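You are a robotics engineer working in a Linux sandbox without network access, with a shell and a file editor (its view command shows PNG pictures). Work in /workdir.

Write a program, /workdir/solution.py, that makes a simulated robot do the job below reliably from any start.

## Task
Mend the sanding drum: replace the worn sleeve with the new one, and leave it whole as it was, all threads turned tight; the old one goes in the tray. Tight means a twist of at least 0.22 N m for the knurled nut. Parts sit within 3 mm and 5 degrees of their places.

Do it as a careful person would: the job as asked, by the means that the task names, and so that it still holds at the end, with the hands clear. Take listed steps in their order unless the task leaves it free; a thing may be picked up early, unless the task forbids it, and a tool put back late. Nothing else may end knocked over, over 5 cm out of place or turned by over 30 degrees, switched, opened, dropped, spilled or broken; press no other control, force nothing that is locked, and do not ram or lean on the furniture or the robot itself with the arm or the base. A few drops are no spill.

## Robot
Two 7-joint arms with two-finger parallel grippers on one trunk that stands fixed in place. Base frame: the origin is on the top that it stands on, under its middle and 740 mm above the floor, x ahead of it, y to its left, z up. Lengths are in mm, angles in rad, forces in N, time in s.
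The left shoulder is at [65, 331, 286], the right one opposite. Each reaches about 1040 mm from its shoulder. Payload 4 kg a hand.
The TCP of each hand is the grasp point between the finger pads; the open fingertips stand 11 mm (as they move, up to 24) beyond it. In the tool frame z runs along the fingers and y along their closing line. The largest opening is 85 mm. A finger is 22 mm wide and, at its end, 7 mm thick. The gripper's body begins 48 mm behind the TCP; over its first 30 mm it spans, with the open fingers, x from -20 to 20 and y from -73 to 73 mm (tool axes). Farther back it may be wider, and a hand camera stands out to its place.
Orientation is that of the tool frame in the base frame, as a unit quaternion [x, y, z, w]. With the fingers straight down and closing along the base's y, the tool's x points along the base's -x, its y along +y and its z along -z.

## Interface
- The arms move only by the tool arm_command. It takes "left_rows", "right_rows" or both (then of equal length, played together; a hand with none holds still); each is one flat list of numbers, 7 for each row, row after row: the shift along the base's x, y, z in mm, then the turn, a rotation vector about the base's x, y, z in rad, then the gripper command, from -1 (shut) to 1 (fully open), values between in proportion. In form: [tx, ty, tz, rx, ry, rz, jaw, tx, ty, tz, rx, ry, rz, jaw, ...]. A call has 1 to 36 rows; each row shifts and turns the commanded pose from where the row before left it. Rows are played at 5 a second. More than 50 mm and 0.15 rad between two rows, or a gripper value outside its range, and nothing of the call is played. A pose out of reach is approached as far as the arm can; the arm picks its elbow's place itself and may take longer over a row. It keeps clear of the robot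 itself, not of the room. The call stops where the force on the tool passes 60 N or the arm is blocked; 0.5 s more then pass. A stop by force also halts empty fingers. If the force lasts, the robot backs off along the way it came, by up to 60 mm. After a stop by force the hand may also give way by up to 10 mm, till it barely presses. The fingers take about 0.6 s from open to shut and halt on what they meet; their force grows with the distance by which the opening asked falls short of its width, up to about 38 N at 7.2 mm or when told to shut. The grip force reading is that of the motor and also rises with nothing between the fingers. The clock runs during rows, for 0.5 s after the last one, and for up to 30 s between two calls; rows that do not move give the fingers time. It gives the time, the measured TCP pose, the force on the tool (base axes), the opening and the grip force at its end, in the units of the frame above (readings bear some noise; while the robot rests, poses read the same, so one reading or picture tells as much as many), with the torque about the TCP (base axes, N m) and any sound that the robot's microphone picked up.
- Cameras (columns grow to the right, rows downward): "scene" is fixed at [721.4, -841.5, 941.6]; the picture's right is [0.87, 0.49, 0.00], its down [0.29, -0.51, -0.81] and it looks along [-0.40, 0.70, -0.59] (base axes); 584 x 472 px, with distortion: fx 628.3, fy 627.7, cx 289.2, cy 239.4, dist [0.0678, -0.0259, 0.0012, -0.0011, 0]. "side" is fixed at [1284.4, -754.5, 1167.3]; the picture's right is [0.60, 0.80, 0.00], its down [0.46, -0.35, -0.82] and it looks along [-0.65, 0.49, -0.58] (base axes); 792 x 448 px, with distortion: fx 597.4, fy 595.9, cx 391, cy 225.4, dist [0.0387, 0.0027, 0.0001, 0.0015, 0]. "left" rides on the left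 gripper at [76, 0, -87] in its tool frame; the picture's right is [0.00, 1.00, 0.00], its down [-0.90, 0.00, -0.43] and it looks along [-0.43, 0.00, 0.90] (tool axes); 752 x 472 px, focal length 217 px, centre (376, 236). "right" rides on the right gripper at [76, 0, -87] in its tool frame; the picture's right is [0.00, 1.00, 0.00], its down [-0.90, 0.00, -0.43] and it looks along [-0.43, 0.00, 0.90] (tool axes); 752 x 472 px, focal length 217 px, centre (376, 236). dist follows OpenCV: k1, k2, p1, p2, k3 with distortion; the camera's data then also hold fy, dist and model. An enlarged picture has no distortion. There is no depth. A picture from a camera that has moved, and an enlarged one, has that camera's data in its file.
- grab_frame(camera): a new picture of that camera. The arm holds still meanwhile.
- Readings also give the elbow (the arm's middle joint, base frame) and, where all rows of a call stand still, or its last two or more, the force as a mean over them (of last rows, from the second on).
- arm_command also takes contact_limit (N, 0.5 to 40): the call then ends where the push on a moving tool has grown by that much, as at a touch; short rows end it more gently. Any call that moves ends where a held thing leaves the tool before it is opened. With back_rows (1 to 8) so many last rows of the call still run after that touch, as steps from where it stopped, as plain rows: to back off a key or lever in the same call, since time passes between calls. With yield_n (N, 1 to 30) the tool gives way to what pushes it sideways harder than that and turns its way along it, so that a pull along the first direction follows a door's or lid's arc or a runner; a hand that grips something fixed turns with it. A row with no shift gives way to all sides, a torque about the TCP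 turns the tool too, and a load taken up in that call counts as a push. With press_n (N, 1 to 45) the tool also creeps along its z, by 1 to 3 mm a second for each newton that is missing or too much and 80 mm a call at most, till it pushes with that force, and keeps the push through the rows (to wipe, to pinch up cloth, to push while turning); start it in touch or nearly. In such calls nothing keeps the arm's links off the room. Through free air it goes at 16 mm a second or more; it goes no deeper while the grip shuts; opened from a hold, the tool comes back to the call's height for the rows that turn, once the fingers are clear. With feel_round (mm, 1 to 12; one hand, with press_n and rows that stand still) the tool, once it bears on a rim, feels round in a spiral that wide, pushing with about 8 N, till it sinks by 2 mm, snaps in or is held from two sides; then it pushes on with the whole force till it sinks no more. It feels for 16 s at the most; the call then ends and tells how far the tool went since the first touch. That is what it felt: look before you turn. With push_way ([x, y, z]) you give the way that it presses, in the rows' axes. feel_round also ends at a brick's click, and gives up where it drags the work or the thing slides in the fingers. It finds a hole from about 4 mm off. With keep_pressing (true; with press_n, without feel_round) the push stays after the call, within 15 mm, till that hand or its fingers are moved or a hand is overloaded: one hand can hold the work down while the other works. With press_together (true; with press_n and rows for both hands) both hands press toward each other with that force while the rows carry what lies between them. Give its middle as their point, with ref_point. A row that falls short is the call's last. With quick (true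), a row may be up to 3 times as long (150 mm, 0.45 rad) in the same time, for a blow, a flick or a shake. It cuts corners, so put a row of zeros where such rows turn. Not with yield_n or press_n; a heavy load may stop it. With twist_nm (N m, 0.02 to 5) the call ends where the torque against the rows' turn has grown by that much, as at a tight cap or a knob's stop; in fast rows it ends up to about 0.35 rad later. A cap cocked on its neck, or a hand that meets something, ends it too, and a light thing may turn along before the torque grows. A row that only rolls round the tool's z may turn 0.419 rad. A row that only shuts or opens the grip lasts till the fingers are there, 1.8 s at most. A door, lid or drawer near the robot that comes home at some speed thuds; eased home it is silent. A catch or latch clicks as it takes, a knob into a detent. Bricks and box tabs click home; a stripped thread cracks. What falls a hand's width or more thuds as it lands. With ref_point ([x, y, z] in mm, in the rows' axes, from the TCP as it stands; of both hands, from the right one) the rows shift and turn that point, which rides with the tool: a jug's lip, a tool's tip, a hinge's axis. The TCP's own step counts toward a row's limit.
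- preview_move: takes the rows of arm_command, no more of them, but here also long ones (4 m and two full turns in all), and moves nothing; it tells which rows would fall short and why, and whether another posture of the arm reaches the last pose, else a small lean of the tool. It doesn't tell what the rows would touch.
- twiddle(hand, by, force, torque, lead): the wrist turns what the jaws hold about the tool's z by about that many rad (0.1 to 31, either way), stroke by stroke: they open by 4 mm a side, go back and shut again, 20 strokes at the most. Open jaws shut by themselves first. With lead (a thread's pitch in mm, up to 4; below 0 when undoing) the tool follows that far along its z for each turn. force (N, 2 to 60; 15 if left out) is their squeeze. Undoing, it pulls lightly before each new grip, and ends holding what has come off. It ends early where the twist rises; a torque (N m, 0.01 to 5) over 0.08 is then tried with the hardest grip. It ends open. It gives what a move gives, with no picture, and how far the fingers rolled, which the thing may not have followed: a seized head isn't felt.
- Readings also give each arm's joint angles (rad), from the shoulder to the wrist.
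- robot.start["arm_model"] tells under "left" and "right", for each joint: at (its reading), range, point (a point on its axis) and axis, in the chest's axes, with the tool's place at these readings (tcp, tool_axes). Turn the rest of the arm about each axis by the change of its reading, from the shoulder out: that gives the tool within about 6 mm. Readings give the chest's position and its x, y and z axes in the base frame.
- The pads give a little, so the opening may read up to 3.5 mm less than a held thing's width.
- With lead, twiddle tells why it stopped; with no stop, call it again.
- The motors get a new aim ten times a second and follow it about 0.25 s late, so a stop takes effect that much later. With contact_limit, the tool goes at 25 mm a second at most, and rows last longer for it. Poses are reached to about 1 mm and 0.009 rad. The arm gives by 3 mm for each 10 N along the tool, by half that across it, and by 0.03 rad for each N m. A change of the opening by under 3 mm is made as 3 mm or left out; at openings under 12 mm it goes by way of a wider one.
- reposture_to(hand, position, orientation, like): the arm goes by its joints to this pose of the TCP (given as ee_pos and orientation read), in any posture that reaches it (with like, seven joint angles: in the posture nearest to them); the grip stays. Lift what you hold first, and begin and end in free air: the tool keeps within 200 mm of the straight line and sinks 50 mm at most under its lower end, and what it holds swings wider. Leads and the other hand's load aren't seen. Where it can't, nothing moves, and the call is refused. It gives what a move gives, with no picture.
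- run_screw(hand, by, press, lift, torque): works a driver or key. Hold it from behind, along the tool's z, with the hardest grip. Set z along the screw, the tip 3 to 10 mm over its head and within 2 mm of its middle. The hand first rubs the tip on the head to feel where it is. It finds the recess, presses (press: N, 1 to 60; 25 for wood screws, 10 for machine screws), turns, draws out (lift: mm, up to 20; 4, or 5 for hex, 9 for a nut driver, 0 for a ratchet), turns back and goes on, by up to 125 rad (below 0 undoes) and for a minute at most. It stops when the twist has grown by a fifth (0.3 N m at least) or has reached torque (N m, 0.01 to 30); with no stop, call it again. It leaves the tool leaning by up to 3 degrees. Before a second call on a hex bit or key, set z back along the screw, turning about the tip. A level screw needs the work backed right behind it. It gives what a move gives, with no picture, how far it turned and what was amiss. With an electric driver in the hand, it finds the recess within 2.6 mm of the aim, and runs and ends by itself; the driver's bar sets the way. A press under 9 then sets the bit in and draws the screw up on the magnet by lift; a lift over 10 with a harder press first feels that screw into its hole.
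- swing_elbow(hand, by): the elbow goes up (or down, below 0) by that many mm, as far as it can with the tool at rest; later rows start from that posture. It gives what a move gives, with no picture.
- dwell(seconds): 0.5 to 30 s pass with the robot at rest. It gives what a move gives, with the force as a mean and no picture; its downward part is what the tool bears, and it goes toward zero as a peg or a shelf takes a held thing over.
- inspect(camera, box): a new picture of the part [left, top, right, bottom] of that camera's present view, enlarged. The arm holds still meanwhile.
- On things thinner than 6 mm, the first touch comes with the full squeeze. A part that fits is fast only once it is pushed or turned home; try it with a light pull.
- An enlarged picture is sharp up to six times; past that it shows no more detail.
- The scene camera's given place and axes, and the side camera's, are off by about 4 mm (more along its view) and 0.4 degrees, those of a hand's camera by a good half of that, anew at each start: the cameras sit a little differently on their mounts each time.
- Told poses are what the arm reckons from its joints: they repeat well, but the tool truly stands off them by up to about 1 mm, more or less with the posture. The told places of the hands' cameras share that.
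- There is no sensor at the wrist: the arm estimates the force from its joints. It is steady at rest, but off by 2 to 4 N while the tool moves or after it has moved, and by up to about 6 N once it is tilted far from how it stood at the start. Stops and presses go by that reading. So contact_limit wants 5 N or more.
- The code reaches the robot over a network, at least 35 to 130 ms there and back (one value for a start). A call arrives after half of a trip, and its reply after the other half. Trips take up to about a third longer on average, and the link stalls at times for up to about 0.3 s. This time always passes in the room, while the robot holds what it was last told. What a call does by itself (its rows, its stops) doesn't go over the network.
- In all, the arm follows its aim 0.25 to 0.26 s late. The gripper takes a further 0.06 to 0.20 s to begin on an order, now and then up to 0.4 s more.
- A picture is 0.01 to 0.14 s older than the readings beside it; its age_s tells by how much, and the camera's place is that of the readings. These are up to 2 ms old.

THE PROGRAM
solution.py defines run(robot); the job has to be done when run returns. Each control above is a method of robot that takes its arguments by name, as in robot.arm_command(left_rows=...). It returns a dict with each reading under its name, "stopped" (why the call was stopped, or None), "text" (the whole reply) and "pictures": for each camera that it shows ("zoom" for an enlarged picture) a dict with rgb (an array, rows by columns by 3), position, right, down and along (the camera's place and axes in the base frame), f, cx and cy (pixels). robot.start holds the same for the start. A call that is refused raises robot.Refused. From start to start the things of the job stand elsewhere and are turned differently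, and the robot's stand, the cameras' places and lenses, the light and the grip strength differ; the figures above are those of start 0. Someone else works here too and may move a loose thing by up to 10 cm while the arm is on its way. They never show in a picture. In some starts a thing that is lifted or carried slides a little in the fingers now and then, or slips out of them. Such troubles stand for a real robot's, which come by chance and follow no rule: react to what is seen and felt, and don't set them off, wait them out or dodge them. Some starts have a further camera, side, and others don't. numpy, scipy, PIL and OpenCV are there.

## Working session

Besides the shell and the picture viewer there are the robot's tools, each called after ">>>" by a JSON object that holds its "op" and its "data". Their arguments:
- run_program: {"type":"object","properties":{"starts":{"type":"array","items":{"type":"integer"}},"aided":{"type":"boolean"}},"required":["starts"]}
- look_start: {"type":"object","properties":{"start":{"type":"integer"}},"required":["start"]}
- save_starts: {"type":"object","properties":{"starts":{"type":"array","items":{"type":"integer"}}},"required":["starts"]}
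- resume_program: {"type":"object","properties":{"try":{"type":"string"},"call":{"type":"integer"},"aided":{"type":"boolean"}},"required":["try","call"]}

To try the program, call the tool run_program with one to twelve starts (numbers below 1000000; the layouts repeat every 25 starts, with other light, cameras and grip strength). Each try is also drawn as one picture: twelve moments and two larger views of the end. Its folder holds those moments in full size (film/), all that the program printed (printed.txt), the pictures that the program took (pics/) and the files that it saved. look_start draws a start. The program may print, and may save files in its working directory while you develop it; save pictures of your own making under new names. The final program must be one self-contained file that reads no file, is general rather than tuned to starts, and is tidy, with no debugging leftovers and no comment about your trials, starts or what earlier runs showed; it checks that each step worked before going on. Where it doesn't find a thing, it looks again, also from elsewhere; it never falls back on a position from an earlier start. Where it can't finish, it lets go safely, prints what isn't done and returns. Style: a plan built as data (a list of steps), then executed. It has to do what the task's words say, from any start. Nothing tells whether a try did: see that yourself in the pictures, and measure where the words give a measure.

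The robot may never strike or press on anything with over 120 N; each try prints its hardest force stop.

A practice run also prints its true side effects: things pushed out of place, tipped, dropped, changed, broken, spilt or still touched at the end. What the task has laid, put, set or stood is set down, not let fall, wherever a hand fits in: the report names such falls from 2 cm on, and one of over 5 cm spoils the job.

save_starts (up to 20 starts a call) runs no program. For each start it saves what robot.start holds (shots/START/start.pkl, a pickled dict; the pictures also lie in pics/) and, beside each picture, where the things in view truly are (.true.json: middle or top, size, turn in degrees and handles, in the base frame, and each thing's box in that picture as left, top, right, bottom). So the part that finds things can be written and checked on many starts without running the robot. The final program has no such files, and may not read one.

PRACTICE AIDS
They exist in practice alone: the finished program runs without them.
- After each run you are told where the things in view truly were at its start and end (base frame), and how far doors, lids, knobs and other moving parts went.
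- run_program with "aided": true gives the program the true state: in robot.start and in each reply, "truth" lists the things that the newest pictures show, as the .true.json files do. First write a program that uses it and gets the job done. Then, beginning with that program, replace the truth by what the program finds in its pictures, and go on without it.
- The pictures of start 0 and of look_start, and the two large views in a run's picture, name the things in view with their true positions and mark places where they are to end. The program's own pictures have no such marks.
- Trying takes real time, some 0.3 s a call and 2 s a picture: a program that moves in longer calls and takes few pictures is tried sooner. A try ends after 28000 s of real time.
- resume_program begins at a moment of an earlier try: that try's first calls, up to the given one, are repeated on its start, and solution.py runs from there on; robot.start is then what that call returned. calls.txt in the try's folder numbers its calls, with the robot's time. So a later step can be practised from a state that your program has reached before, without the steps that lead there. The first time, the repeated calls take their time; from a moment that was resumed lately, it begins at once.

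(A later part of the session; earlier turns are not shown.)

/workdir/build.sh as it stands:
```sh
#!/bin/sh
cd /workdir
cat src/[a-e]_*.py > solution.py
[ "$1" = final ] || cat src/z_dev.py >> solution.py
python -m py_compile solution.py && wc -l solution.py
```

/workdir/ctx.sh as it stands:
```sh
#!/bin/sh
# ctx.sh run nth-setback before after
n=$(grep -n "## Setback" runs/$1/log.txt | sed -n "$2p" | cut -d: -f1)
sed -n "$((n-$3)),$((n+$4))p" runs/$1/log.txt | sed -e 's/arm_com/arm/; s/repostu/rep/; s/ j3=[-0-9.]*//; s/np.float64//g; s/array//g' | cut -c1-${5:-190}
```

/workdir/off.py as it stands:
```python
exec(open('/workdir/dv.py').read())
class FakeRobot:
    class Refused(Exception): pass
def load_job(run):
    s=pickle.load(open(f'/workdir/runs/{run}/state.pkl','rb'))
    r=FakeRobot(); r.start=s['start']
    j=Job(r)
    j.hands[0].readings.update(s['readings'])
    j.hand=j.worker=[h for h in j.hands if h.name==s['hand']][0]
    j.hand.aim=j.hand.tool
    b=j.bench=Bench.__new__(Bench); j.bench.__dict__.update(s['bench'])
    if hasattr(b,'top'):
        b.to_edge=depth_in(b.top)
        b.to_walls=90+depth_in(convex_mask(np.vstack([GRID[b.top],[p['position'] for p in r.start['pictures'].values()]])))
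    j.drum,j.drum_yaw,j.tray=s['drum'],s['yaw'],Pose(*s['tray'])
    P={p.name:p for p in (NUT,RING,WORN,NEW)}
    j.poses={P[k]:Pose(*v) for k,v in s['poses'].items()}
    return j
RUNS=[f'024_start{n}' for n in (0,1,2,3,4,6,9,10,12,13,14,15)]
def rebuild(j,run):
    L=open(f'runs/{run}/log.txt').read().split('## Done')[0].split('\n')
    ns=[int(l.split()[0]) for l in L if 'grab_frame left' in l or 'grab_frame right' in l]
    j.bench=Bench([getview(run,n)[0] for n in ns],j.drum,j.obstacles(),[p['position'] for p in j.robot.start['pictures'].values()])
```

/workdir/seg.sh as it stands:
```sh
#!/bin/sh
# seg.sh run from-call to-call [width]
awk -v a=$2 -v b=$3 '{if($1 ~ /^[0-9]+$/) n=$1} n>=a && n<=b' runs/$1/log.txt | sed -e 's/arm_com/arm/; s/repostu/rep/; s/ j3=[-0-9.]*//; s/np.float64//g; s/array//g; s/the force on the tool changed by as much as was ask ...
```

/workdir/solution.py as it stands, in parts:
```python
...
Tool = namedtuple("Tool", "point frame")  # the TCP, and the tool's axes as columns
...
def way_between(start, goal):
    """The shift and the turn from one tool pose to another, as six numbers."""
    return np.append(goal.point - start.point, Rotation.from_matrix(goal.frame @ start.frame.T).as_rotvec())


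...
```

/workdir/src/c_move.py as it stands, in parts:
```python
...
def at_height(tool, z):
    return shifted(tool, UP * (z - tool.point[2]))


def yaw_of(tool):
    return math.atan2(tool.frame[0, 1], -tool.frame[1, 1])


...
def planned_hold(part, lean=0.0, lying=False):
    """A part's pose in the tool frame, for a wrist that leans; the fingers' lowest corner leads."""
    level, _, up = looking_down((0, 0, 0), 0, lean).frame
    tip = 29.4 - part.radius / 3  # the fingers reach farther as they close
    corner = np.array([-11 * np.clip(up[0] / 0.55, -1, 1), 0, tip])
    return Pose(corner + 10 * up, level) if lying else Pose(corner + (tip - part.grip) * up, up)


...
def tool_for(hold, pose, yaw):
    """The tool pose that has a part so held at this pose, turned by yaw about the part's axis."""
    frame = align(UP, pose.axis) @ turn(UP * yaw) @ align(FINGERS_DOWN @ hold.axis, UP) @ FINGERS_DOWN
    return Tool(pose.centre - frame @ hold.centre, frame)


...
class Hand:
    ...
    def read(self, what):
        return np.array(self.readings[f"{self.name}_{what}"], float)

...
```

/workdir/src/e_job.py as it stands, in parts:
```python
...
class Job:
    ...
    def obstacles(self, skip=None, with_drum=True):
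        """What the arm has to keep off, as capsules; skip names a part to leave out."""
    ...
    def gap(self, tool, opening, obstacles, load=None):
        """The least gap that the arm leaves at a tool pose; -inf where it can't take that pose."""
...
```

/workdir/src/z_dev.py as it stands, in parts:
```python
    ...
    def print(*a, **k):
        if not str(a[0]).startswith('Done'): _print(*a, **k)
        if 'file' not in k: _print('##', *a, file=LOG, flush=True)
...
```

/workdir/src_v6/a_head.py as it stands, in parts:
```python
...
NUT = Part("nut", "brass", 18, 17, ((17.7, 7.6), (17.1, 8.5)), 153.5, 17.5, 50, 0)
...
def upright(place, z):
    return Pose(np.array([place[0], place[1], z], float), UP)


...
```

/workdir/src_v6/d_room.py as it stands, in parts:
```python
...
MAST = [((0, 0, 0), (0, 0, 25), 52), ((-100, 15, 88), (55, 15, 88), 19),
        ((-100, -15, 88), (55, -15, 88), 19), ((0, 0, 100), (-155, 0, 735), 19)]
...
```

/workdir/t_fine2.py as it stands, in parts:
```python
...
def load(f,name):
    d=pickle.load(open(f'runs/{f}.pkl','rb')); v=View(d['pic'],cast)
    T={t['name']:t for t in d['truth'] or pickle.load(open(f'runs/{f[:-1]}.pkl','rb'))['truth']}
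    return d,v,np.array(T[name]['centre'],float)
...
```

>>> {"op": "run_program", "data": {"starts": [124,126,133,134,135,136,137,138,139,140,141,142], "aided": true}}

```text
start 124: the program ran to its end; ended at 454 s after 282 calls; force stops 0; side effects: none; picture: runs/047_start124/film.png
truly, at the start (base frame, mm): new sleeve middle [172.0, 251.0, 37.0], turned 82.0 degrees; guide ring middle [100.0, 130.0, 139.0], turned 90.0 degrees; knurled nut middle [100.0, 130.0, 153.0], turned 90.0 degrees; worn sleeve middle [100.0, 130.0, 95.0], turned 90.0 degrees; tray top [90.0, -140.0, 4.0], turned 90.0 degrees
truly, at the end (base frame, mm): new sleeve middle [100.0, 130.0, 95.0], turned 14.0 degrees; guide ring middle [100.0, 130.0, 139.0], turned 74.0 degrees; knurled nut middle [100.0, 130.0, 153.0], turned 40.0 degrees; worn sleeve middle [88.0, -134.0, 41.0], turned 135.0 degrees; tray top [90.0, -140.0, 4.0], turned 90.0 degrees; tray middle [90.0, -140.0, 20.0], turned 90.0 degrees
Setback while trying to fit the new sleeve: DEV regrip.

start 126: the program ran to its end; ended at 522 s after 321 calls; force stops 0; side effects: none; picture: runs/047_start126/film.png
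truly, at the start (base frame, mm): new sleeve middle [225.0, 420.0, 37.0], turned -23.0 degrees; guide ring middle [150.0, 180.0, 139.0], turned 90.0 degrees; knurled nut middle [150.0, 180.0, 153.0], turned 90.0 degrees; worn sleeve middle [150.0, 180.0, 95.0], turned 90.0 degrees; tray top [140.0, -90.0, 4.0], turned 90.0 degrees
truly, at the end (base frame, mm): new sleeve middle [150.0, 180.0, 95.0], turned 38.0 degrees; guide ring middle [150.0, 180.0, 139.0], turned 83.0 degrees; knurled nut middle [150.0, 180.0, 153.0], turned 24.0 degrees; worn sleeve middle [138.0, -87.0, 41.0], turned 120.0 degrees; tray top [140.0, -90.0, 4.0], turned 90.0 degrees; tray middle [140.0, -90.0, 20.0], turned 90.0 degrees
Setback while trying to fit the new sleeve: DEV regrip.

start 133: the program ran to its end; ended at 518 s after 313 calls; force stops 0; side effects: none; picture: runs/047_start133/film.png
truly, at the start (base frame, mm): new sleeve middle [73.0, 155.0, 37.0], turned -11.0 degrees; guide ring middle [150.0, 80.0, 139.0], turned 90.0 degrees; knurled nut middle [150.0, 80.0, 153.0], turned 90.0 degrees; worn sleeve middle [150.0, 80.0, 95.0], turned 90.0 degrees; tray top [140.0, -190.0, 4.0], turned 90.0 degrees
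truly, at the end (base frame, mm): new sleeve middle [150.0, 79.0, 95.0], turned -161.0 degrees; guide ring middle [150.0, 80.0, 139.0], turned 86.0 degrees; knurled nut middle [150.0, 80.0, 153.0], turned -47.0 degrees; worn sleeve middle [141.0, -191.0, 41.0], turned 120.0 degrees; tray top [140.0, -190.0, 4.0], turned 90.0 degrees; tray middle [140.0, -190.0, 20.0], turned 90.0 degrees
Setback while trying to put the nut back: DEV regrip.
Setback while trying to put the nut back: the nut is not where it was expected.

start 134: the program ran to its end; ended at 454 s after 280 calls; force stops 0; side effects: none; picture: runs/047_start134/film.png
truly, at the start (base frame, mm): new sleeve middle [202.0, 336.0, 37.0], turned -33.0 degrees; guide ring middle [150.0, 180.0, 139.0], turned 90.0 degrees; knurled nut middle [150.0, 180.0, 153.0], turned 90.0 degrees; worn sleeve middle [150.0, 180.0, 95.0], turned 90.0 degrees; tray top [140.0, -90.0, 4.0], turned 90.0 degrees
truly, at the end (base frame, mm): new sleeve middle [150.0, 179.0, 95.0], turned -18.0 degrees; guide ring middle [150.0, 180.0, 139.0], turned 90.0 degrees; knurled nut middle [150.0, 180.0, 153.0], turned 21.0 degrees; worn sleeve middle [143.0, -94.0, 41.0], turned 120.0 degrees; tray top [140.0, -90.0, 4.0], turned 90.0 degrees; tray middle [140.0, -90.0, 20.0], turned 90.0 degrees
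Setback while trying to put the ring back: DEV regrip.

start 135: the program ran to its end; ended at 485 s after 280 calls; force stops 0; side effects: none; picture: runs/047_start135/film.png
truly, at the start (base frame, mm): new sleeve middle [189.0, -306.0, 37.0], turned -60.0 degrees; guide ring middle [100.0, -130.0, 139.0], turned -90.0 degrees; knurled nut middle [100.0, -130.0, 153.0], turned -90.0 degrees; worn sleeve middle [100.0, -130.0, 95.0], turned -90.0 degrees; tray top [110.0, 140.0, 4.0], turned -90.0 degrees; leaflet middle [351.0, -248.0, 133.0], turned -92.0 degrees
truly, at the end (base frame, mm): new sleeve middle [100.0, -130.0, 95.0], turned -120.0 degrees; guide ring middle [100.0, -130.0, 139.0], turned -69.0 degrees; knurled nut middle [100.0, -130.0, 153.0], turned -165.0 degrees; worn sleeve middle [109.0, 143.0, 41.0], turned -135.0 degrees; tray top [110.0, 140.0, 4.0], turned -90.0 degrees; tray middle [110.0, 140.0, 20.0], turned -90.0 degrees
Setback while trying to put the nut back: DEV regrip.

start 136: the program ran to its end; ended at 468 s after 278 calls; force stops 0; side effects: none; picture: runs/047_start136/film.png
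truly, at the start (base frame, mm): new sleeve middle [-2.0, 199.0, 37.0], turned -100.0 degrees; guide ring middle [150.0, 180.0, 139.0], turned 90.0 degrees; knurled nut middle [150.0, 180.0, 153.0], turned 90.0 degrees; worn sleeve middle [150.0, 180.0, 95.0], turned 90.0 degrees; tray top [140.0, -90.0, 4.0], turned 90.0 degrees
truly, at the end (base frame, mm): new sleeve middle [150.0, 180.0, 95.0], turned -38.0 degrees; guide ring middle [150.0, 180.0, 139.0], turned 70.0 degrees; knurled nut middle [150.0, 180.0, 153.0], turned 118.0 degrees; worn sleeve middle [139.0, -86.0, 41.0], turned 64.0 degrees; tray top [140.0, -90.0, 4.0], turned 90.0 degrees; tray middle [140.0, -90.0, 20.0], turned 90.0 degrees
Setback while trying to put the ring back: DEV regrip.

start 137: the program ran to its end; ended at 474 s after 281 calls; force stops 0; side effects: none; picture: runs/047_start137/film.png
truly, at the start (base frame, mm): new sleeve middle [36.0, 191.0, 37.0], turned -145.0 degrees; guide ring middle [150.0, 80.0, 139.0], turned 90.0 degrees; knurled nut middle [150.0, 80.0, 153.0], turned 90.0 degrees; worn sleeve middle [150.0, 80.0, 95.0], turned 90.0 degrees; tray top [140.0, -190.0, 4.0], turned 90.0 degrees
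truly, at the end (base frame, mm): new sleeve middle [150.0, 81.0, 95.0], turned -70.0 degrees; guide ring middle [150.0, 80.0, 139.0], turned 115.0 degrees; knurled nut middle [150.0, 80.0, 153.0], turned -153.0 degrees; worn sleeve middle [138.0, -191.0, 41.0], turned 120.0 degrees; tray top [140.0, -190.0, 4.0], turned 90.0 degrees; tray middle [140.0, -190.0, 20.0], turned 90.0 degrees; leaflet middle [-181.0, -6.0, 133.0], turned 97.0 degrees
Setback while trying to put the ring back: DEV regrip.

start 138: the program ran to its end; ended at 598 s after 322 calls; force stops 0; side effects: none; picture: runs/047_start138/film.png
truly, at the start (base frame, mm): new sleeve middle [93.0, 91.0, 37.0], turned 18.0 degrees; guide ring middle [49.0, 191.0, 139.0], turned -135.0 degrees; knurled nut middle [49.0, 191.0, 153.0], turned -135.0 degrees; worn sleeve middle [49.0, 191.0, 95.0], turned -135.0 degrees; tray top [247.0, 375.0, 4.0], turned -135.0 degrees; leaflet middle [328.0, 43.0, 133.0], turned -135.0 degrees
truly, at the end (base frame, mm): new sleeve middle [49.0, 191.0, 95.0], turned -22.0 degrees; guide ring middle [49.0, 191.0, 139.0], turned 165.0 degrees; knurled nut middle [49.0, 191.0, 153.0], turned -69.0 degrees; worn sleeve middle [240.0, 376.0, 41.0], turned -75.0 degrees; tray top [247.0, 375.0, 4.0], turned -135.0 degrees; leaflet middle [328.0, 43.0, 133.0], turned -135.0 degrees; tray middle [247.0, 375.0, 20.0], turned -135.0 degrees
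Setback while trying to fit the new sleeve: DEV regrip.
Setback while trying to put the ring back: the ring is not where it was expected.

start 139: the program ran to its end; ended at 500 s after 316 calls; force stops 0; side effects: none; picture: runs/047_start139/film.png
truly, at the start (base frame, mm): new sleeve middle [194.0, -181.0, 37.0], turned -123.0 degrees; guide ring middle [100.0, -130.0, 139.0], turned -90.0 degrees; knurled nut middle [100.0, -130.0, 153.0], turned -90.0 degrees; worn sleeve middle [100.0, -130.0, 95.0], turned -90.0 degrees; tray top [110.0, 140.0, 4.0], turned -90.0 degrees; leaflet middle [443.0, -236.0, 133.0], turned -98.0 degrees
truly, at the end (base frame, mm): new sleeve middle [100.0, -130.0, 95.0], turned -123.0 degrees; guide ring middle [100.0, -130.0, 139.0], turned -137.0 degrees; knurled nut middle [100.0, -130.0, 153.0], turned -159.0 degrees; worn sleeve middle [109.0, 136.0, 41.0], turned -120.0 degrees; tray top [110.0, 140.0, 4.0], turned -90.0 degrees; tray middle [110.0, 140.0, 20.0], turned -90.0 degrees
Setback while trying to put the ring back: DEV regrip.
Setback while trying to put the nut back: the left hand lost its load.

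start 140: the program ran to its end; ended at 499 s after 293 calls; force stops 0; side effects: none; picture: runs/047_start140/film.png
truly, at the start (base frame, mm): new sleeve middle [133.0, 260.0, 37.0], turned 96.0 degrees; guide ring middle [100.0, 130.0, 139.0], turned 90.0 degrees; knurled nut middle [100.0, 130.0, 153.0], turned 90.0 degrees; worn sleeve middle [100.0, 130.0, 95.0], turned 90.0 degrees; tray top [90.0, -140.0, 4.0], turned 90.0 degrees; tray middle [90.0, -140.0, 20.0], turned 90.0 degrees
truly, at the end (base frame, mm): new sleeve middle [101.0, 130.0, 95.0], turned 107.0 degrees; guide ring middle [100.0, 130.0, 139.0], turned 101.0 degrees; knurled nut middle [100.0, 130.0, 153.0], turned 27.0 degrees; worn sleeve middle [87.0, -144.0, 41.0], turned 150.0 degrees; tray top [90.0, -140.0, 4.0], turned 90.0 degrees; tray middle [90.0, -140.0, 20.0], turned 90.0 degrees
Setback while trying to put the nut back: the nut is not where it was expected.
Setback while trying to put the nut back: DEV regrip.

start 141: the program ran to its end; ended at 450 s after 309 calls; force stops 0; side effects: none; picture: runs/047_start141/film.png
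truly, at the start (base frame, mm): new sleeve middle [241.0, 430.0, 37.0], turned -146.0 degrees; guide ring middle [150.0, 180.0, 139.0], turned 90.0 degrees; knurled nut middle [150.0, 180.0, 153.0], turned 90.0 degrees; worn sleeve middle [150.0, 180.0, 95.0], turned 90.0 degrees; tray top [140.0, -90.0, 4.0], turned 90.0 degrees; tray middle [140.0, -90.0, 20.0], turned 90.0 degrees
truly, at the end (base frame, mm): new sleeve middle [151.0, 180.0, 95.0], turned -65.0 degrees; guide ring middle [150.0, 180.0, 139.0], turned 96.0 degrees; knurled nut middle [-16.0, 56.0, 9.0], turned -123.0 degrees; worn sleeve middle [139.0, -92.0, 41.0], turned 120.0 degrees; tray top [140.0, -90.0, 4.0], turned 90.0 degrees; leaflet middle [-159.0, 262.0, 133.0], turned 87.0 degrees; tray middle [140.0, -90.0, 20.0], turned 90.0 degrees
Setback while trying to fit the new sleeve: DEV regrip.
Setback while trying to put the nut back: the right hand lost its load.
Setback while trying to put the nut back: the right arm stopped: it fell short of its aim.
Setback while trying to put the nut back: the nut was out of reach.
Setback while trying to put the nut back: the right arm stopped: it fell short of its aim.
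Setback while trying to put the nut back: the nut was out of reach.
Setback while trying to put the nut back: the right arm stopped: it fell short of its aim.
Setback while trying to put the nut back: the nut was out of reach.
Setback while trying to put the nut back: the right arm stopped: it fell short of its aim.
Not done: put the nut back; tighten the nut; check the tray and clear the hand away.

start 142: the program ran to its end; ended at 485 s after 286 calls; force stops 0; side effects: none; picture: runs/047_start142/film.png
truly, at the start (base frame, mm): new sleeve middle [42.0, 176.0, 37.0], turned 106.0 degrees; guide ring middle [150.0, 130.0, 139.0], turned 90.0 degrees; knurled nut middle [150.0, 130.0, 153.0], turned 90.0 degrees; worn sleeve middle [150.0, 130.0, 95.0], turned 90.0 degrees; tray top [140.0, -140.0, 4.0], turned 90.0 degrees
truly, at the end (base frame, mm): new sleeve middle [150.0, 130.0, 95.0], turned 90.0 degrees; guide ring middle [150.0, 130.0, 139.0], turned 159.0 degrees; knurled nut middle [150.0, 130.0, 153.0], turned 132.0 degrees; worn sleeve middle [139.0, -140.0, 41.0], turned 120.0 degrees; tray top [140.0, -140.0, 4.0], turned 90.0 degrees; tray middle [140.0, -140.0, 20.0], turned 90.0 degrees
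Setback while trying to put the ring back: the ring is not where it was expected.
Setback while trying to put the nut back: DEV regrip.
```

```bash
cd /workdir && ./ctx.sh 047_start141 2 10 62 170 | grep -v "None None"; ls runs/047_start141/pics | tail -30 | grep png | tr '\n' ' '
```

```text
 205 t=301.9 arm r p=[ 20.1 139.5  25.7] yaw=-30 tilt=0.2 w=50.5 g=0.1 F=[0.4, 1.1, -0.2] Tz=0.07 {'contact_limit': 9} 
 206 t=303.0 arm r p=[ 20.1 139.5  25.6] yaw=-30 tilt=0.2 w=35.3 g=31.4 F=[0.4, 1.3, -0.3] Tz=0.06  
  > lift nut
 207 inspect right [('knurled nut', [19.0, 140.0, 9.0], 1, 18.0)]
        fit nut: [ 18.75 140.27   7.71] d=[-1.6   0.87 -0.81] tilt=[ 2.28 -0.38] share=0.91
        fit nut's bore: [ 19.14 140.03   8.42] d=[ 0.38 -0.25  0.71] tilt=[ 1.29 -0.01] share=1.00
 208 t=304.5 arm r p=[ 20.6 138.8  71.2] yaw=-30 tilt=0.2 w=35.3 g=31.8 F=[0.4, 2.0, -2.9] Tz=0.02  
  < lift (([ 0.25,  0.  , 17.08]), ([ 0.08, -0.  ]), 'bias', ([-1.37,  0.  ,  0.1 ,  0.02, -0.  ,  0.  ])) cpu 0.0
 210 t=306.3 arm r p=[ 20.3 139.2 204.6] yaw=-30 tilt=0.2 w=35.3 g=32.1 F=[1.4, 1.8, -1.1] Tz=0.03  
 212 t=307.8 arm r p=[144.  177.8 203.8] yaw=-1 tilt=0.2 w=0.0 g=26.1 F=[1.7, 2.0, -1.8] Tz=-0.02  ['heard: thud', 'stopped in row 5 (right hand): the held thing left the
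## Setback while trying to put the nut back: the right hand lost its load.
  > recover
 213 t=309.1 arm r p=[144.3 177.6 203.6] yaw=-1 tilt=0.1 w=13.9 g=0.1 F=[1.2, 1.6, -1.4] Tz=-0.03  
  > whereabouts nut
 214 t=310.7 rep r p=[143.9 177.7 299.9] yaw=-1 tilt=0.1 w=13.9 g=0.0 F=[2.3, 1.8, -2.1] Tz=0.09  
 215 grab_frame right [('new sleeve', [151.0, 180.0, 95.0], 0, ''), ('knurled nut', [-16.0, 56.0, 9.0], 180, -123.0), ('leaflet', [-159.0, 262.0, 133.0], 0, '')]
 216 t=314.6 rep r p=[144.1 177.7 299.9] yaw=62 tilt=0.2 w=13.9 g=0.1 F=[1.6, 1.4, -0.9] Tz=0.05  
 217 grab_frame right 
        spot yellow in 2: [140.1  -89.93  20.  ] [0.01 1.   0.  ] score=0.44
        spot brass in 2: [-9.74 62.12  8.5 ] [0. 0. 1.] score=0.74
        spot brass in 2: [-8.52 62.67 18.  ] [0.37 0.93 0.  ] score=0.79
 218 inspect right 
        fit nut: [-12.6   58.17   8.5 ] d=[-2.85 -3.95 -0.  ] tilt=[-0. -0.] share=0.68
        fit nut: [-10.98  59.4   11.14] d=[-1.24 -2.71  2.64] tilt=[-1.41 -0.47] share=0.68
        fit nut's face: [-12.39  59.03   8.51] d=[-2.65 -3.09  0.01] tilt=[0. 0.] share=0.59
        fit nut's face: [-10.93  59.71  11.06] d=[-1.18 -2.4   2.56] tilt=[-0.58  1.87] share=0.54
 219 inspect right 
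        fit nut: [-8.88 64.89 17.99] d=[-0.36  2.22 -0.01] tilt=[-4.09 56.39] share=0.45
        fit nut: [-11.47  62.37  13.43] d=[-2.95 -0.31 -4.57] tilt=[-2.4  56.68] share=0.50
  < whereabouts (([-12.6 ,  58.17,   8.5 ]), ([-0., -0.,  1.])) cpu 0.3
  > plan_grip nut
  < plan_grip ((-11.382914173245444), (104.35571690107868)) cpu 0.1
 220 t=316.3 arm r p=[144.1 177.7 299.9] yaw=62 tilt=0.2 w=49.9 g=0.0 F=[1.6, 1.4, -0.9] Tz=0.04  
 221 t=317.7 rep r p=[ 65.5 118.2 276.1] yaw=83 tilt=5.8 w=49.9 g=0.0 F=[2.5, 1.0, -0.6] Tz=-0.04  
 222 t=319.0 rep r p=[-13.4  58.7 252.4] yaw=105 tilt=11.7 w=49.9 g=0.1 F=[0.4, 2.1, -0.1] Tz=0.01  
 224 t=320.0 arm r p=[-12.6  59.  205. ] yaw=104 tilt=11.8 w=49.9 g=0.0 F=[-1.1, 1.7, -1.3] Tz=0.15  
 225 grab_frame right 
 226 t=321.6 arm r p=[-13.   58.9  71.5] yaw=105 tilt=11.8 w=49.9 g=0.0 F=[1.8, 0.9, -2.4] Tz=-0.03  
 227 inspect right 
        fit nut: [-16.08  58.71   8.44] d=[-3.49  0.54 -0.06] tilt=[ 0. -0.] share=0.72
        fit nut: [-16.    57.48   4.64] d=[-3.4  -0.69 -3.86] tilt=[ 1.76 -4.47] share=0.75
        fit nut's face: [-15.86  58.01   8.49] d=[-3.26 -0.16 -0.01] tilt=[-0.  0.] share=0.31
        fit nut's face: [-15.23  57.05   8.06] d=[-2.64 -1.12 -0.44] tilt=[-2.25  2.19] share=0.29
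        fit nut's bore: [-16.04  58.53  13.  ] d=[ 0.04 -0.18  4.57] tilt=[ 0. -0.] share=0.97
        fit nut's bore: [-15.31  55.16   8.52] d=[ 0.77 -3.55  0.09] tilt=[-0.  0.] share=0.97
 228 t=322.5 arm r p=[-13.9  58.3  71. ] yaw=105 tilt=11.7 w=49.9 g=0.0 F=[1.8, 0.9, -2.7] Tz=-0.03  ["right hand out of reach, approached as far as the arm can: row 1 (r
 229 inspect right 
        fit nut: [-15.96  58.46   8.37] d=[ 0.13 -0.25 -0.06] tilt=[ 0. -0.] share=0.72
        fit nut: [-15.86  57.34   4.69] d=[ 0.22 -1.37 -3.74] tilt=[ 1.74 -4.58] share=0.73
        fit nut's face: [-15.4   57.98   8.42] d=[ 0.68 -0.73 -0.02] tilt=[-0. -0.] share=0.30
        fit nut's face: [-16.14  58.7    8.05] d=[-0.06 -0.02 -0.39] tilt=[  5.91 -23.28] share=0.54
 230 t=323.6 arm r p=[-13.2  58.   68.8] yaw=105 tilt=11.7 w=49.9 g=0.1 F=[1.1, 0.9, -2.0] Tz=0.03 {'contact_limit': 9} ["right hand out of reach, approached as far as th
## Setback while trying to put the nut back: the right arm stopped: it fell short of its aim.
  > recover
 231 t=324.6 arm r p=[-13.2  58.1  68.8] yaw=105 tilt=11.7 w=63.9 g=0.1 F=[1.1, 0.9, -2.0] Tz=0.04  
 232 t=325.3 arm r p=[-13.8  58.2  74.1] yaw=105 tilt=11.7 w=63.9 g=0.1 F=[-0.3, 2.1, -2.1] Tz=0.05  ["right hand out of reach, approached as far as the arm can: row 1 (r
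  > whereabouts nut
   ! right hand would fall short: row 1, 2, 3, 4, 5, 6, 7 (row 1: the arm would meet the robot's body; short by 26.0 mm and 0.0 rad; another posture of the arm reaches th
   ! right hand would fall short: row 1, 2, 3, 4, 5, 6, 7, 8 (row 1: the arm would meet the robot's body; short by 28.0 mm and 0.0 rad; another posture of the arm reaches
   ! right hand would fall short: row 1, 2, 3, 4, 5, 6, 7, 8, 9 (row 1: the arm would meet the robot's body; short by 28.0 mm and 0.0 rad; another posture of the arm reac
   ! right hand would fall short: row 1, 2, 3, 4, 5, 6, 7, 8, 9, 10 (row 1: the arm would meet the robot's body; short by 30.0 mm and 0.0 rad; another posture of the arm 
   ! right hand would fall short: row 1, 2, 3, 4, 5, 6, 7, 8, 9, 10, 11, 12 (row 1: the arm would meet the robot's body; short by 29.0 mm and 0.0 rad; another posture of 
   ! right hand would fall short: row 1, 2 (row 1: the arm would meet the robot's body; short by 23.0 mm and 0.0 rad; another posture of the arm reaches the last pose)
 239 t=327.9 rep r p=[ 47.7 100.8 169.6] yaw=70 tilt=7.7 w=63.9 g=0.0 F=[-2.3, 1.4, -1.7] Tz=0.07  
 240 t=330.0 rep r p=[116.3 117.2 264.9] yaw=35 tilt=3.9 w=63.9 g=0.0 F=[0.0, -0.3, -1.4] Tz=0.09  
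 241 t=332.2 rep r p=[190.  109.7 360.4] yaw=-0 tilt=0.3 w=63.9 g=0.1 F=[0.8, 0.9, -2.2] Tz=0.11  
 242 grab_frame right 
 243 t=333.7 rep r p=[179.9  24.7 360. ] yaw=-0 tilt=0.3 w=63.9 g=0.1 F=[1.2, 0.1, -0.3] Tz=0.07  
 244 t=335.0 rep r p=[170.  -60.8 359.5] yaw=-0 tilt=0.3 w=63.9 g=0.1 F=[1.3, 0.7, -1.2] Tz=0.17  
264_zoom.png 266_zoom.png 280_right.png 283_right.png 284_zoom.png 287_right.png 288_zoom.png 291_right.png 292_scene.png 293_side.png 294_zoom.png 295_zoom.png 309_right.png 329_right.png 348_right.png 
```

View /workdir/runs/047_start141/film.png

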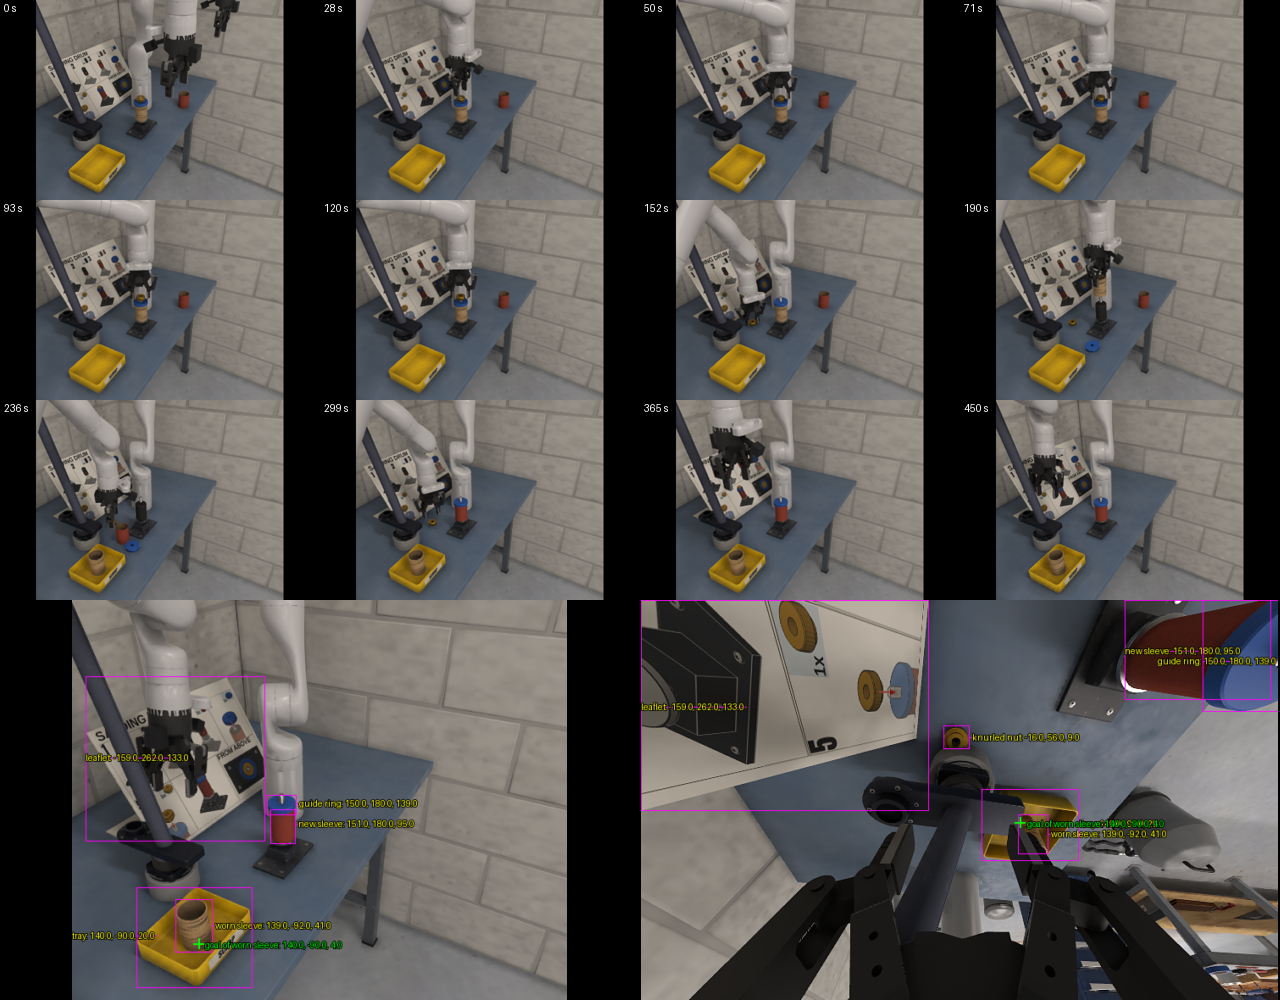

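```bash
cd /workdir && ./seg.sh 047_start141 245 320 150 | grep -v "None None\|fit \|spot \|inspect\|grab_"; cat > t24.py <<'E'
exec(open('off.py').read())
j=load_job('047_start141')
pose=upright((-15.5,55.5),8.5); j.poses[NUT]=pose
for h in j.hands:
  j.hand=h
  obs=j.obstacles('nut')
  if h is not j.worker:
      obs=[c for k,c in enumerate(obs) if k!=len(MAST)]
  for lean in (0,.2,-.2,.35,-.35,.5,-.5,.66,-.66,.8,-.8):
    hold=planned_hold(NUT,lean); best=(-99,)
    for angle in np.arange(24)*math.tau/24:
        t=tool_for(hold,pose,angle)
        g=[j.gap(at_height(t,z),50,obs) for z in np.linspace(t.point[2],205,4)]
        if min(g)>best[0]: best=(min(g),np.round(g),round(math.degrees(yaw_of(t))))
    print(h.name,lean,best[1:])
E
python t24.py
```

```text
 247 t=337.1 rep r p=[200.1 85.1 359.4] yaw=0 tilt=0.3 w=63.9 g=0.0 F=[2.2, 1.6, -2.6] Tz=0.1 
 248 t=339.7 rep r p=[229.6 229.8 359.9] yaw=0 tilt=0.2 w=63.9 g=0.1 F=[0.3, -0.4, 0.2] Tz=-0.01 
 251 t=341.7 rep r p=[280. 144.9 370.3] yaw=-0 tilt=0.3 w=63.9 g=0.2 F=[1.0, 0.1, -2.5] Tz=0.02 
 252 t=343.0 rep r p=[330.2 59.5 380.5] yaw=-0 tilt=0.3 w=63.9 g=0.1 F=[1.1, 1.4, -0.2] Tz=0.08 
 < whereabouts (([-10.1 , 55.42, 8.5 ]), ([-0., 0., 1.])) cpu 1.8
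 > plan_grip nut
 < plan_grip (None, None) cpu 0.0
 > pull_clear nut
 > fetch nut
 > free_place nut
 < free_place [ 20. 140. 8.5] cpu 0.1
 258 t=345.5 rep r p=[250. -0.1 369.9] yaw=-0 tilt=0.2 w=63.9 g=0.1 F=[0.2, 1.2, -0.7] Tz=0.13 
 259 t=346.9 rep r p=[169.6 -60.2 360.6] yaw=-0 tilt=0.2 w=63.9 g=0.2 F=[-0.2, 0.5, -1.8] Tz=0.15 
 260 t=351.1 rep r p=[ 20.4 -119.5 960.9] yaw=83 tilt=82.3 w=63.9 g=0.0 F=[0.8, -0.7, -1.4] Tz=0.18 
 261 t=355.7 rep l p=[168.8 59.8 360.3] yaw=0 tilt=0.1 w=85.2 g=0.1 F=[-0.5, -2.6, -0.8] Tz=0.08 
 > plan_grip nut
 < plan_grip (None, None) cpu 0.0
 > pull_clear nut
 > fetch nut
## Setback while trying to put the nut back: the nut was out of reach.
 > recover
 262 t=356.5 rep l p=[169.9 60.2 360.1] yaw=-0 tilt=0.1 w=85.2 g=0.1 F=[-1.2, -3.0, -0.6] Tz=0.06 
 263 t=360.6 rep l p=[169.5 146.2 961. ] yaw=-42 tilt=82.6 w=85.2 g=0.1 F=[3.1, -1.1, -1.6] Tz=-0.11 
 264 t=364.8 rep r p=[168.7 -60. 360.1] yaw=0 tilt=0.1 w=63.9 g=0.0 F=[-0.1, 0.8, -1.4] Tz=0.08 
 > whereabouts nut
 < whereabouts (([-10.1 , 55.42, 8.5 ]), ([-0., 0., 1.])) cpu 0.0
 > plan_grip nut
 < plan_grip ((-11.382914173245444), (99.7819513366068)) cpu 0.1
 265 t=366.0 arm r p=[168.5 -59.8 360.3] yaw=-0 tilt=0.1 w=49.9 g=0.1 F=[0.2, 1.2, -1.4] Tz=0.11 
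 266 t=368.5 rep r p=[ 79. -1.3 359.6] yaw=50 tilt=5.8 w=49.9 g=0.3 F=[0.6, 1.7, -0.7] Tz=0.13 
 267 t=370.9 rep r p=[ -9.9 56.3 360.1] yaw=100 tilt=11.5 w=49.9 g=0.1 F=[-0.4, 2.2, -1.2] Tz=0.01 
 269 t=372.7 arm r p=[-10.2 56.2 204.8] yaw=100 tilt=11.6 w=49.9 g=0.0 F=[-1.3, 1.8, -1.1] Tz=0.11 
 271 t=374.1 arm r p=[-10. 56.1 112.4] yaw=100 tilt=11.6 w=49.9 g=0.0 F=[1.4, 1.1, -2.2] Tz=-0.01 ["right hand out of reach, approached as far as the 
## Setback while trying to put the nut back: the right arm stopped: it fell short of its aim.
 > recover
 272 t=375.1 arm r p=[-10. 56. 112.4] yaw=100 tilt=11.6 w=63.9 g=0.0 F=[1.4, 1.1, -2.4] Tz=-0.02 
 273 t=377.1 arm r p=[-10.3 56.4 205.7] yaw=100 tilt=11.4 w=63.9 g=0.1 F=[0.3, 0.8, -1.1] Tz=-0.04 
 > whereabouts nut
 < whereabouts (([-10.1 , 55.42, 8.5 ]), ([-0., 0., 1.])) cpu 0.0
 > plan_grip nut
 < plan_grip (None, None) cpu 0.0
 > pull_clear nut
 > fetch nut
 > free_place nut
 < free_place [ 20. 140. 8.5] cpu 0.1
 275 t=379.0 arm r p=[-10.2 55.7 360.8] yaw=100 tilt=11.4 w=63.9 g=0.0 F=[0.2, 2.0, -0.1] Tz=-0.05 
 276 t=381.4 rep r p=[ 80.2 -2. 359.9] yaw=50 tilt=5.9 w=63.9 g=0.0 F=[1.7, 2.9, -1.7] Tz=0.18 
 277 t=384.0 rep r p=[169.7 -59.6 360. ] yaw=-0 tilt=0.0 w=63.9 g=0.1 F=[0.8, 1.4, -1.1] Tz=0.1 
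 278 t=388.3 rep r p=[ 20.7 -119.9 960.8] yaw=82 tilt=82.5 w=63.9 g=0.0 F=[0.4, 0.8, -1.1] Tz=0.25 
 279 t=392.4 rep l p=[169. 59.4 359.7] yaw=-0 tilt=0.2 w=85.2 g=0.1 F=[-0.9, -0.4, -0.8] Tz=-0.04 
 > plan_grip nut
 < plan_grip (None, None) cpu 0.0
 > pull_clear nut
 > fetch nut
## Setback while trying to put the nut back: the nut was out of reach.
 > recover
 280 t=393.2 rep l p=[170.1 60. 359.9] yaw=-0 tilt=0.2 w=85.2 g=0.1 F=[-1.0, -0.8, -0.5] Tz=-0.06 
 281 t=397.3 rep l p=[169.6 145.4 960.3] yaw=-42 tilt=82.6 w=85.2 g=0.0 F=[4.1, -0.2, -1.1] Tz=-0.43 
 282 t=401.4 rep r p=[168.7 -59.3 359.9] yaw=0 tilt=0.4 w=63.9 g=0.0 F=[0.9, 1.6, -1.0] Tz=-0.03 
 > whereabouts nut
 < whereabouts (([-10.1 , 55.42, 8.5 ]), ([-0., 0., 1.])) cpu 0.0
 > plan_grip nut
 < plan_grip ((-11.382914173245444), (99.7819513366068)) cpu 0.1
 283 t=402.5 arm r p=[168.6 -59.6 359.7] yaw=0 tilt=0.3 w=49.9 g=0.0 F=[1.0, 1.9, -1.3] Tz=-0.03 
 284 t=405.0 rep r p=[ 78.9 -1.7 360.4] yaw=50 tilt=5.8 w=49.9 g=0.2 F=[1.4, 0.6, -1.7] Tz=0.07 
 285 t=407.4 rep r p=[-10.6 56.5 359.6] yaw=100 tilt=11.6 w=49.9 g=0.0 F=[-0.6, 2.1, -1.2] Tz=0.12 
 287 t=409.2 arm r p=[ -9.6 56. 205. ] yaw=100 tilt=11.8 w=49.9 g=0.1 F=[-0.8, 2.2, -1.2] Tz=0.06 
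 289 t=410.6 arm r p=[-10.5 56.3 113. ] yaw=100 tilt=11.6 w=49.9 g=0.1 F=[0.7, 2.0, -1.2] Tz=-0.08 ["right hand out of reach, approached as far as the
## Setback while trying to put the nut back: the right arm stopped: it fell short of its aim.
 > recover
 290 t=411.6 arm r p=[-10.5 56.2 113.1] yaw=100 tilt=11.6 w=63.9 g=0.0 F=[0.7, 2.0, -1.3] Tz=-0.07 
 291 t=413.5 arm r p=[-10.2 56.1 204.3] yaw=100 tilt=11.4 w=63.9 g=0.0 F=[0.4, 0.0, -2.1] Tz=-0.01 
 > whereabouts nut
 < whereabouts (([-10.1 , 55.42, 8.5 ]), ([-0., 0., 1.])) cpu 0.0
 > plan_grip nut
 < plan_grip (None, None) cpu 0.0
 > pull_clear nut
 > fetch nut
 > free_place nut
 < free_place [ 20. 140. 8.5] cpu 0.1
 293 t=415.5 arm r p=[-10.5 56.2 359.2] yaw=100 tilt=11.4 w=63.9 g=0.0 F=[-1.2, 1.8, -2.2] Tz=0.14 
 294 t=417.9 rep r p=[ 79.7 -2.1 360.3] yaw=50 tilt=5.6 w=63.9 g=0.1 F=[-0.9, 1.5, -0.4] Tz=0.16 
 295 t=420.3 rep r p=[169.6 -59.9 359.7] yaw=-0 tilt=0.2 w=63.9 g=0.0 F=[-1.4, 1.1, -0.8] Tz=0.02 
 296 t=424.5 rep r p=[ 20.2 -119.6 960.9] yaw=83 tilt=82.8 w=63.9 g=0.0 F=[1.1, -0.8, 0.7] Tz=0.13 
 297 t=428.6 rep l p=[168.7 59.7 359.4] yaw=0 tilt=0.1 w=85.2 g=0.1 F=[0.5, -1.3, -1.7] Tz=-0.01 
 > plan_grip nut
 < plan_grip (None, None) cpu 0.0
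 > pull_clear nut
 > fetch nut
## Setback while trying to put the nut back: the nut was out of reach.
 > recover
 298 t=429.4 rep l p=[169.9 60.3 359.7] yaw=0 tilt=0.1 w=85.2 g=0.0 F=[0.4, -1.8, -1.5] Tz=-0.13 
 299 t=433.5 rep l p=[169.1 146.6 960.3] yaw=-42 tilt=82.5 w=85.2 g=0.0 F=[4.0, -2.0, -1.8] Tz=-0.34 
 300 t=437.6 rep r p=[169. -59.9 359.7] yaw=-0 tilt=0.3 w=63.9 g=0.1 F=[0.7, 1.2, -0.8] Tz=-0.01 
 > whereabouts nut
 < whereabouts (([-10.1 , 55.42, 8.5 ]), ([-0., 0., 1.])) cpu 0.0
 > plan_grip nut
 < plan_grip ((-11.382914173245444), (99.7819513366068)) cpu 0.1
 301 t=438.7 arm r p=[168.9 -59.7 359.8] yaw=-0 tilt=0.3 w=49.9 g=0.1 F=[0.7, 1.2, -0.9] Tz=0.0 
 302 t=441.2 rep r p=[ 79.1 -1.1 359.7] yaw=50 tilt=5.5 w=49.9 g=0.0 F=[0.4, 1.2, -1.7] Tz=0.12 
 303 t=443.6 rep r p=[-10.6 55.8 360. ] yaw=100 tilt=11.3 w=49.9 g=0.0 F=[0.6, 0.8, -0.1] Tz=0.01 
 305 t=445.4 arm r p=[ -9.9 55.6 204.2] yaw=100 tilt=11.6 w=49.9 g=0.1 F=[-1.8, 0.1, -1.0] Tz=0.14 
 307 t=446.8 arm r p=[-10.4 56.2 113. ] yaw=100 tilt=11.5 w=49.9 g=0.1 F=[0.0, 0.4, -1.7] Tz=0.07 ["right hand out of reach, approached as far as the 
## Setback while trying to put the nut back: the right arm stopped: it fell short of its aim.
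 > recover
 308 t=447.9 arm r p=[-10.4 56.2 113. ] yaw=100 tilt=11.5 w=63.9 g=0.0 F=[0.1, 0.4, -1.7] Tz=0.06 
 309 t=449.9 arm r p=[-10.3 56. 205.1] yaw=100 tilt=11.4 w=63.9 g=0.0 F=[-0.6, 1.2, -3.4] Tz=0.03 
## Not done: put the nut back; tighten the nut; check the tray and clear the hand away.
drum [150.9 179.17 0. ] yaw 0.0 cam [-0.1 -0.85 1.91]
left 0 (array([-20., -12.,  -5.,  -2.]), 120)
left 0.2 (array([-15., -12., -12., -12.]), 135)
left -0.2 (array([-21., -17.,  -7.,   1.]), -45)
left 0.35 (array([-21., -15., -12., -12.]), 150)
left -0.35 (array([-21., -15., -12.,  -4.]), -30)
left 0.5 (array([-21., -14., -12., -12.]), 150)
left -0.5 (array([-28., -19., -12., -12.]), -15)
left 0.66 (array([-20., -13., -12., -12.]), 150)
left -0.66 (array([-32., -22., -12., -15.]), 0)
left 0.8 (array([-12, -12, -12, -12]), 135)
left -0.8 ()
right 0 (array([-20., -12.,  -5.,  -2.]), 120)
right 0.2 (array([-1.,  1.,  6., 14.]), 105)
right -0.2 (array([-21., -17.,  -7.,   1.]), -45)
right 0.35 (array([-7., 10., 24., 28.]), 90)
right -0.35 (array([-24., -18., -12.,  -8.]), -45)
right 0.5 (array([-7., 10., 28., 28.]), 90)
right -0.5 (array([-22., -10.,  -8.,  -1.]), -120)
right 0.66 (array([-10.,  -1.,  15.,  24.]), 90)
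right -0.66 (array([-20.,  -3.,  14.,  21.]), -120)
right 0.8 (array([-22., -22., -13., -12.]), 120)
right -0.8 (array([-24., -18., -19., -19.]), -15)
```

```bash
cd /workdir && ./build.sh final >/dev/null; cat >> solution.py <<'E'


def run(robot):
    import pickle
    readings = dict(robot.start)
    s = pickle.load(open('/workdir/runs/047_start141/state.pkl', 'rb')) if False else None
    name = 'right'
    def tool_now(r): return Tool(np.array(r['right_ee_pos']), Rotation.from_quat(r['right_orientation']).as_matrix())
    now = tool_now(robot.start)
    pose = upright((-15.5, 55.5), 8.5)
    for lean in (0.2, 0.35, 0.5, 0.66):
        for yaw in (60, 75, 90, 105, 120):
            tool = tool_for(planned_hold(NUT, lean), pose, math.radians(yaw))
            ways = [at_height(tool, z) for z in (300, 205, 160, 120, 90, 60, 40, tool.point[2])]
            rows = [float(v) for a, b in zip([now] + ways, ways) for v in (*way_between(a, b), 50 / 42.5 - 1)]
            print(lean, yaw, robot.preview_move(right_rows=rows)['text'][:330].replace('\n', ' '))
E
grep -n " 31[45]\.[0-9] s" runs/047_start141/calls.txt
```

```text
216:216 314.6 s reposture_to
217:217 314.7 s grab_frame
218:218 314.9 s inspect
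219:219 315.0 s inspect
```

>>> {"op": "resume_program", "data": {"try": "047_start141", "call": 220, "aided": true}}

```text
start 141: the program ran to its end; ended at 317 s after 20 calls; force stops 0; side effects: none; picture: runs/048_start141/film.png
truly, at the start (base frame, mm): new sleeve middle [241.0, 430.0, 37.0], turned -146.0 degrees; guide ring middle [150.0, 180.0, 139.0], turned 90.0 degrees; knurled nut middle [150.0, 180.0, 153.0], turned 90.0 degrees; worn sleeve middle [150.0, 180.0, 95.0], turned 90.0 degrees; tray top [140.0, -90.0, 4.0], turned 90.0 degrees; tray middle [140.0, -90.0, 20.0], turned 90.0 degrees
truly, at the end (base frame, mm): new sleeve middle [151.0, 180.0, 95.0], turned -65.0 degrees; guide ring middle [150.0, 180.0, 139.0], turned 96.0 degrees; knurled nut middle [-16.0, 56.0, 9.0], turned -123.0 degrees; worn sleeve middle [139.0, -92.0, 41.0], turned 120.0 degrees; tray top [140.0, -90.0, 4.0], turned 90.0 degrees; leaflet middle [-159.0, 262.0, 133.0], turned 87.0 degrees; tray middle [140.0, -90.0, 20.0], turned 90.0 degrees
nd would fall short: row 6, 7, 8 (row 6: the arm would meet the robot's body; short by 13.0 mm and 0.0 rad; no clear posture reaches the last pose from here)
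0.35 90 right hand would fall short: row 6, 7, 8 (row 6: the arm would meet the robot's body; short by 10.0 mm and 0.0 rad; no clear posture reaches the last pose from here)
0.35 105 right hand would fall short: row 6, 7, 8 (row 6: the arm would meet the robot's body; short by 8.0 mm and 0.0 rad; another posture of the arm reaches the last pose)
0.35 120 right hand would fall short: row 6, 7, 8 (row 6: the arm would meet the robot's body; short by 10.0 mm and 0.0 rad; no clear posture reaches the last pose from here)
0.5 60 right hand would fall short: row 5, 6, 7, 8 (row 5: the arm would meet the robot's body; short by 21.0 mm and 0.0 rad; no clear posture reaches the last pose from here)
0.5 75 right hand would fall short: row 5, 6, 7, 8 (row 5: the arm would meet the robot's body; short by 16.0 mm and 0.0 rad; no clear posture reaches the last pose from here)
0.5 90 right hand would fall short: row 6, 7, 8 (row 6: the arm would meet the robot's body; short by 10.0 mm and 0.0 rad; no clear posture reaches the last pose from here)
0.5 105 right hand would fall short: row 6, 7, 8 (row 6: the arm would meet the robot's body; short by 6.0 mm and 0.0 rad; another posture of the arm reaches the last pose)
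0.5 120 right hand would fall short: row 6, 7, 8 (row 6: the arm would meet the robot's body; short by 10.0 mm and 0.0 rad; no clear posture reaches the last pose from here)
0.66 60 right hand would fall short: row 5, 6, 7, 8 (row 5: the arm would meet the robot's body; short by 18.0 mm and 0.0 rad; no clear posture reaches the last pose from here)
0.66 75 right hand would fall short: row 6, 7, 8 (row 6: the arm would meet the other arm; short by 29.0 mm and 0.0 rad; no clear posture reaches the last pose from here)
0.66 90 right hand would fall short: row 5, 6, 7, 8 (row 5: the arm would meet the other arm; short by 8.0 mm and 0.0 rad; no clear posture reaches the last pose from here)
0.66 105 right hand would fall short: row 7, 8 (row 7: the arm would meet the robot's body; short by 23.0 mm and 0.0 rad; another posture of the arm reaches the last pose)
0.66 120 right hand would fall short: row 6, 7, 8 (row 6: the arm would meet the robot's body; short by 8.0 mm and 0.0 rad; no clear posture reaches the last pose from here; it does with the tool turned by [0.175, 0.436, -0.227] rad about the base axes)
```

```bash
cd /workdir && ./build.sh
```

```text
1721 solution.py
```

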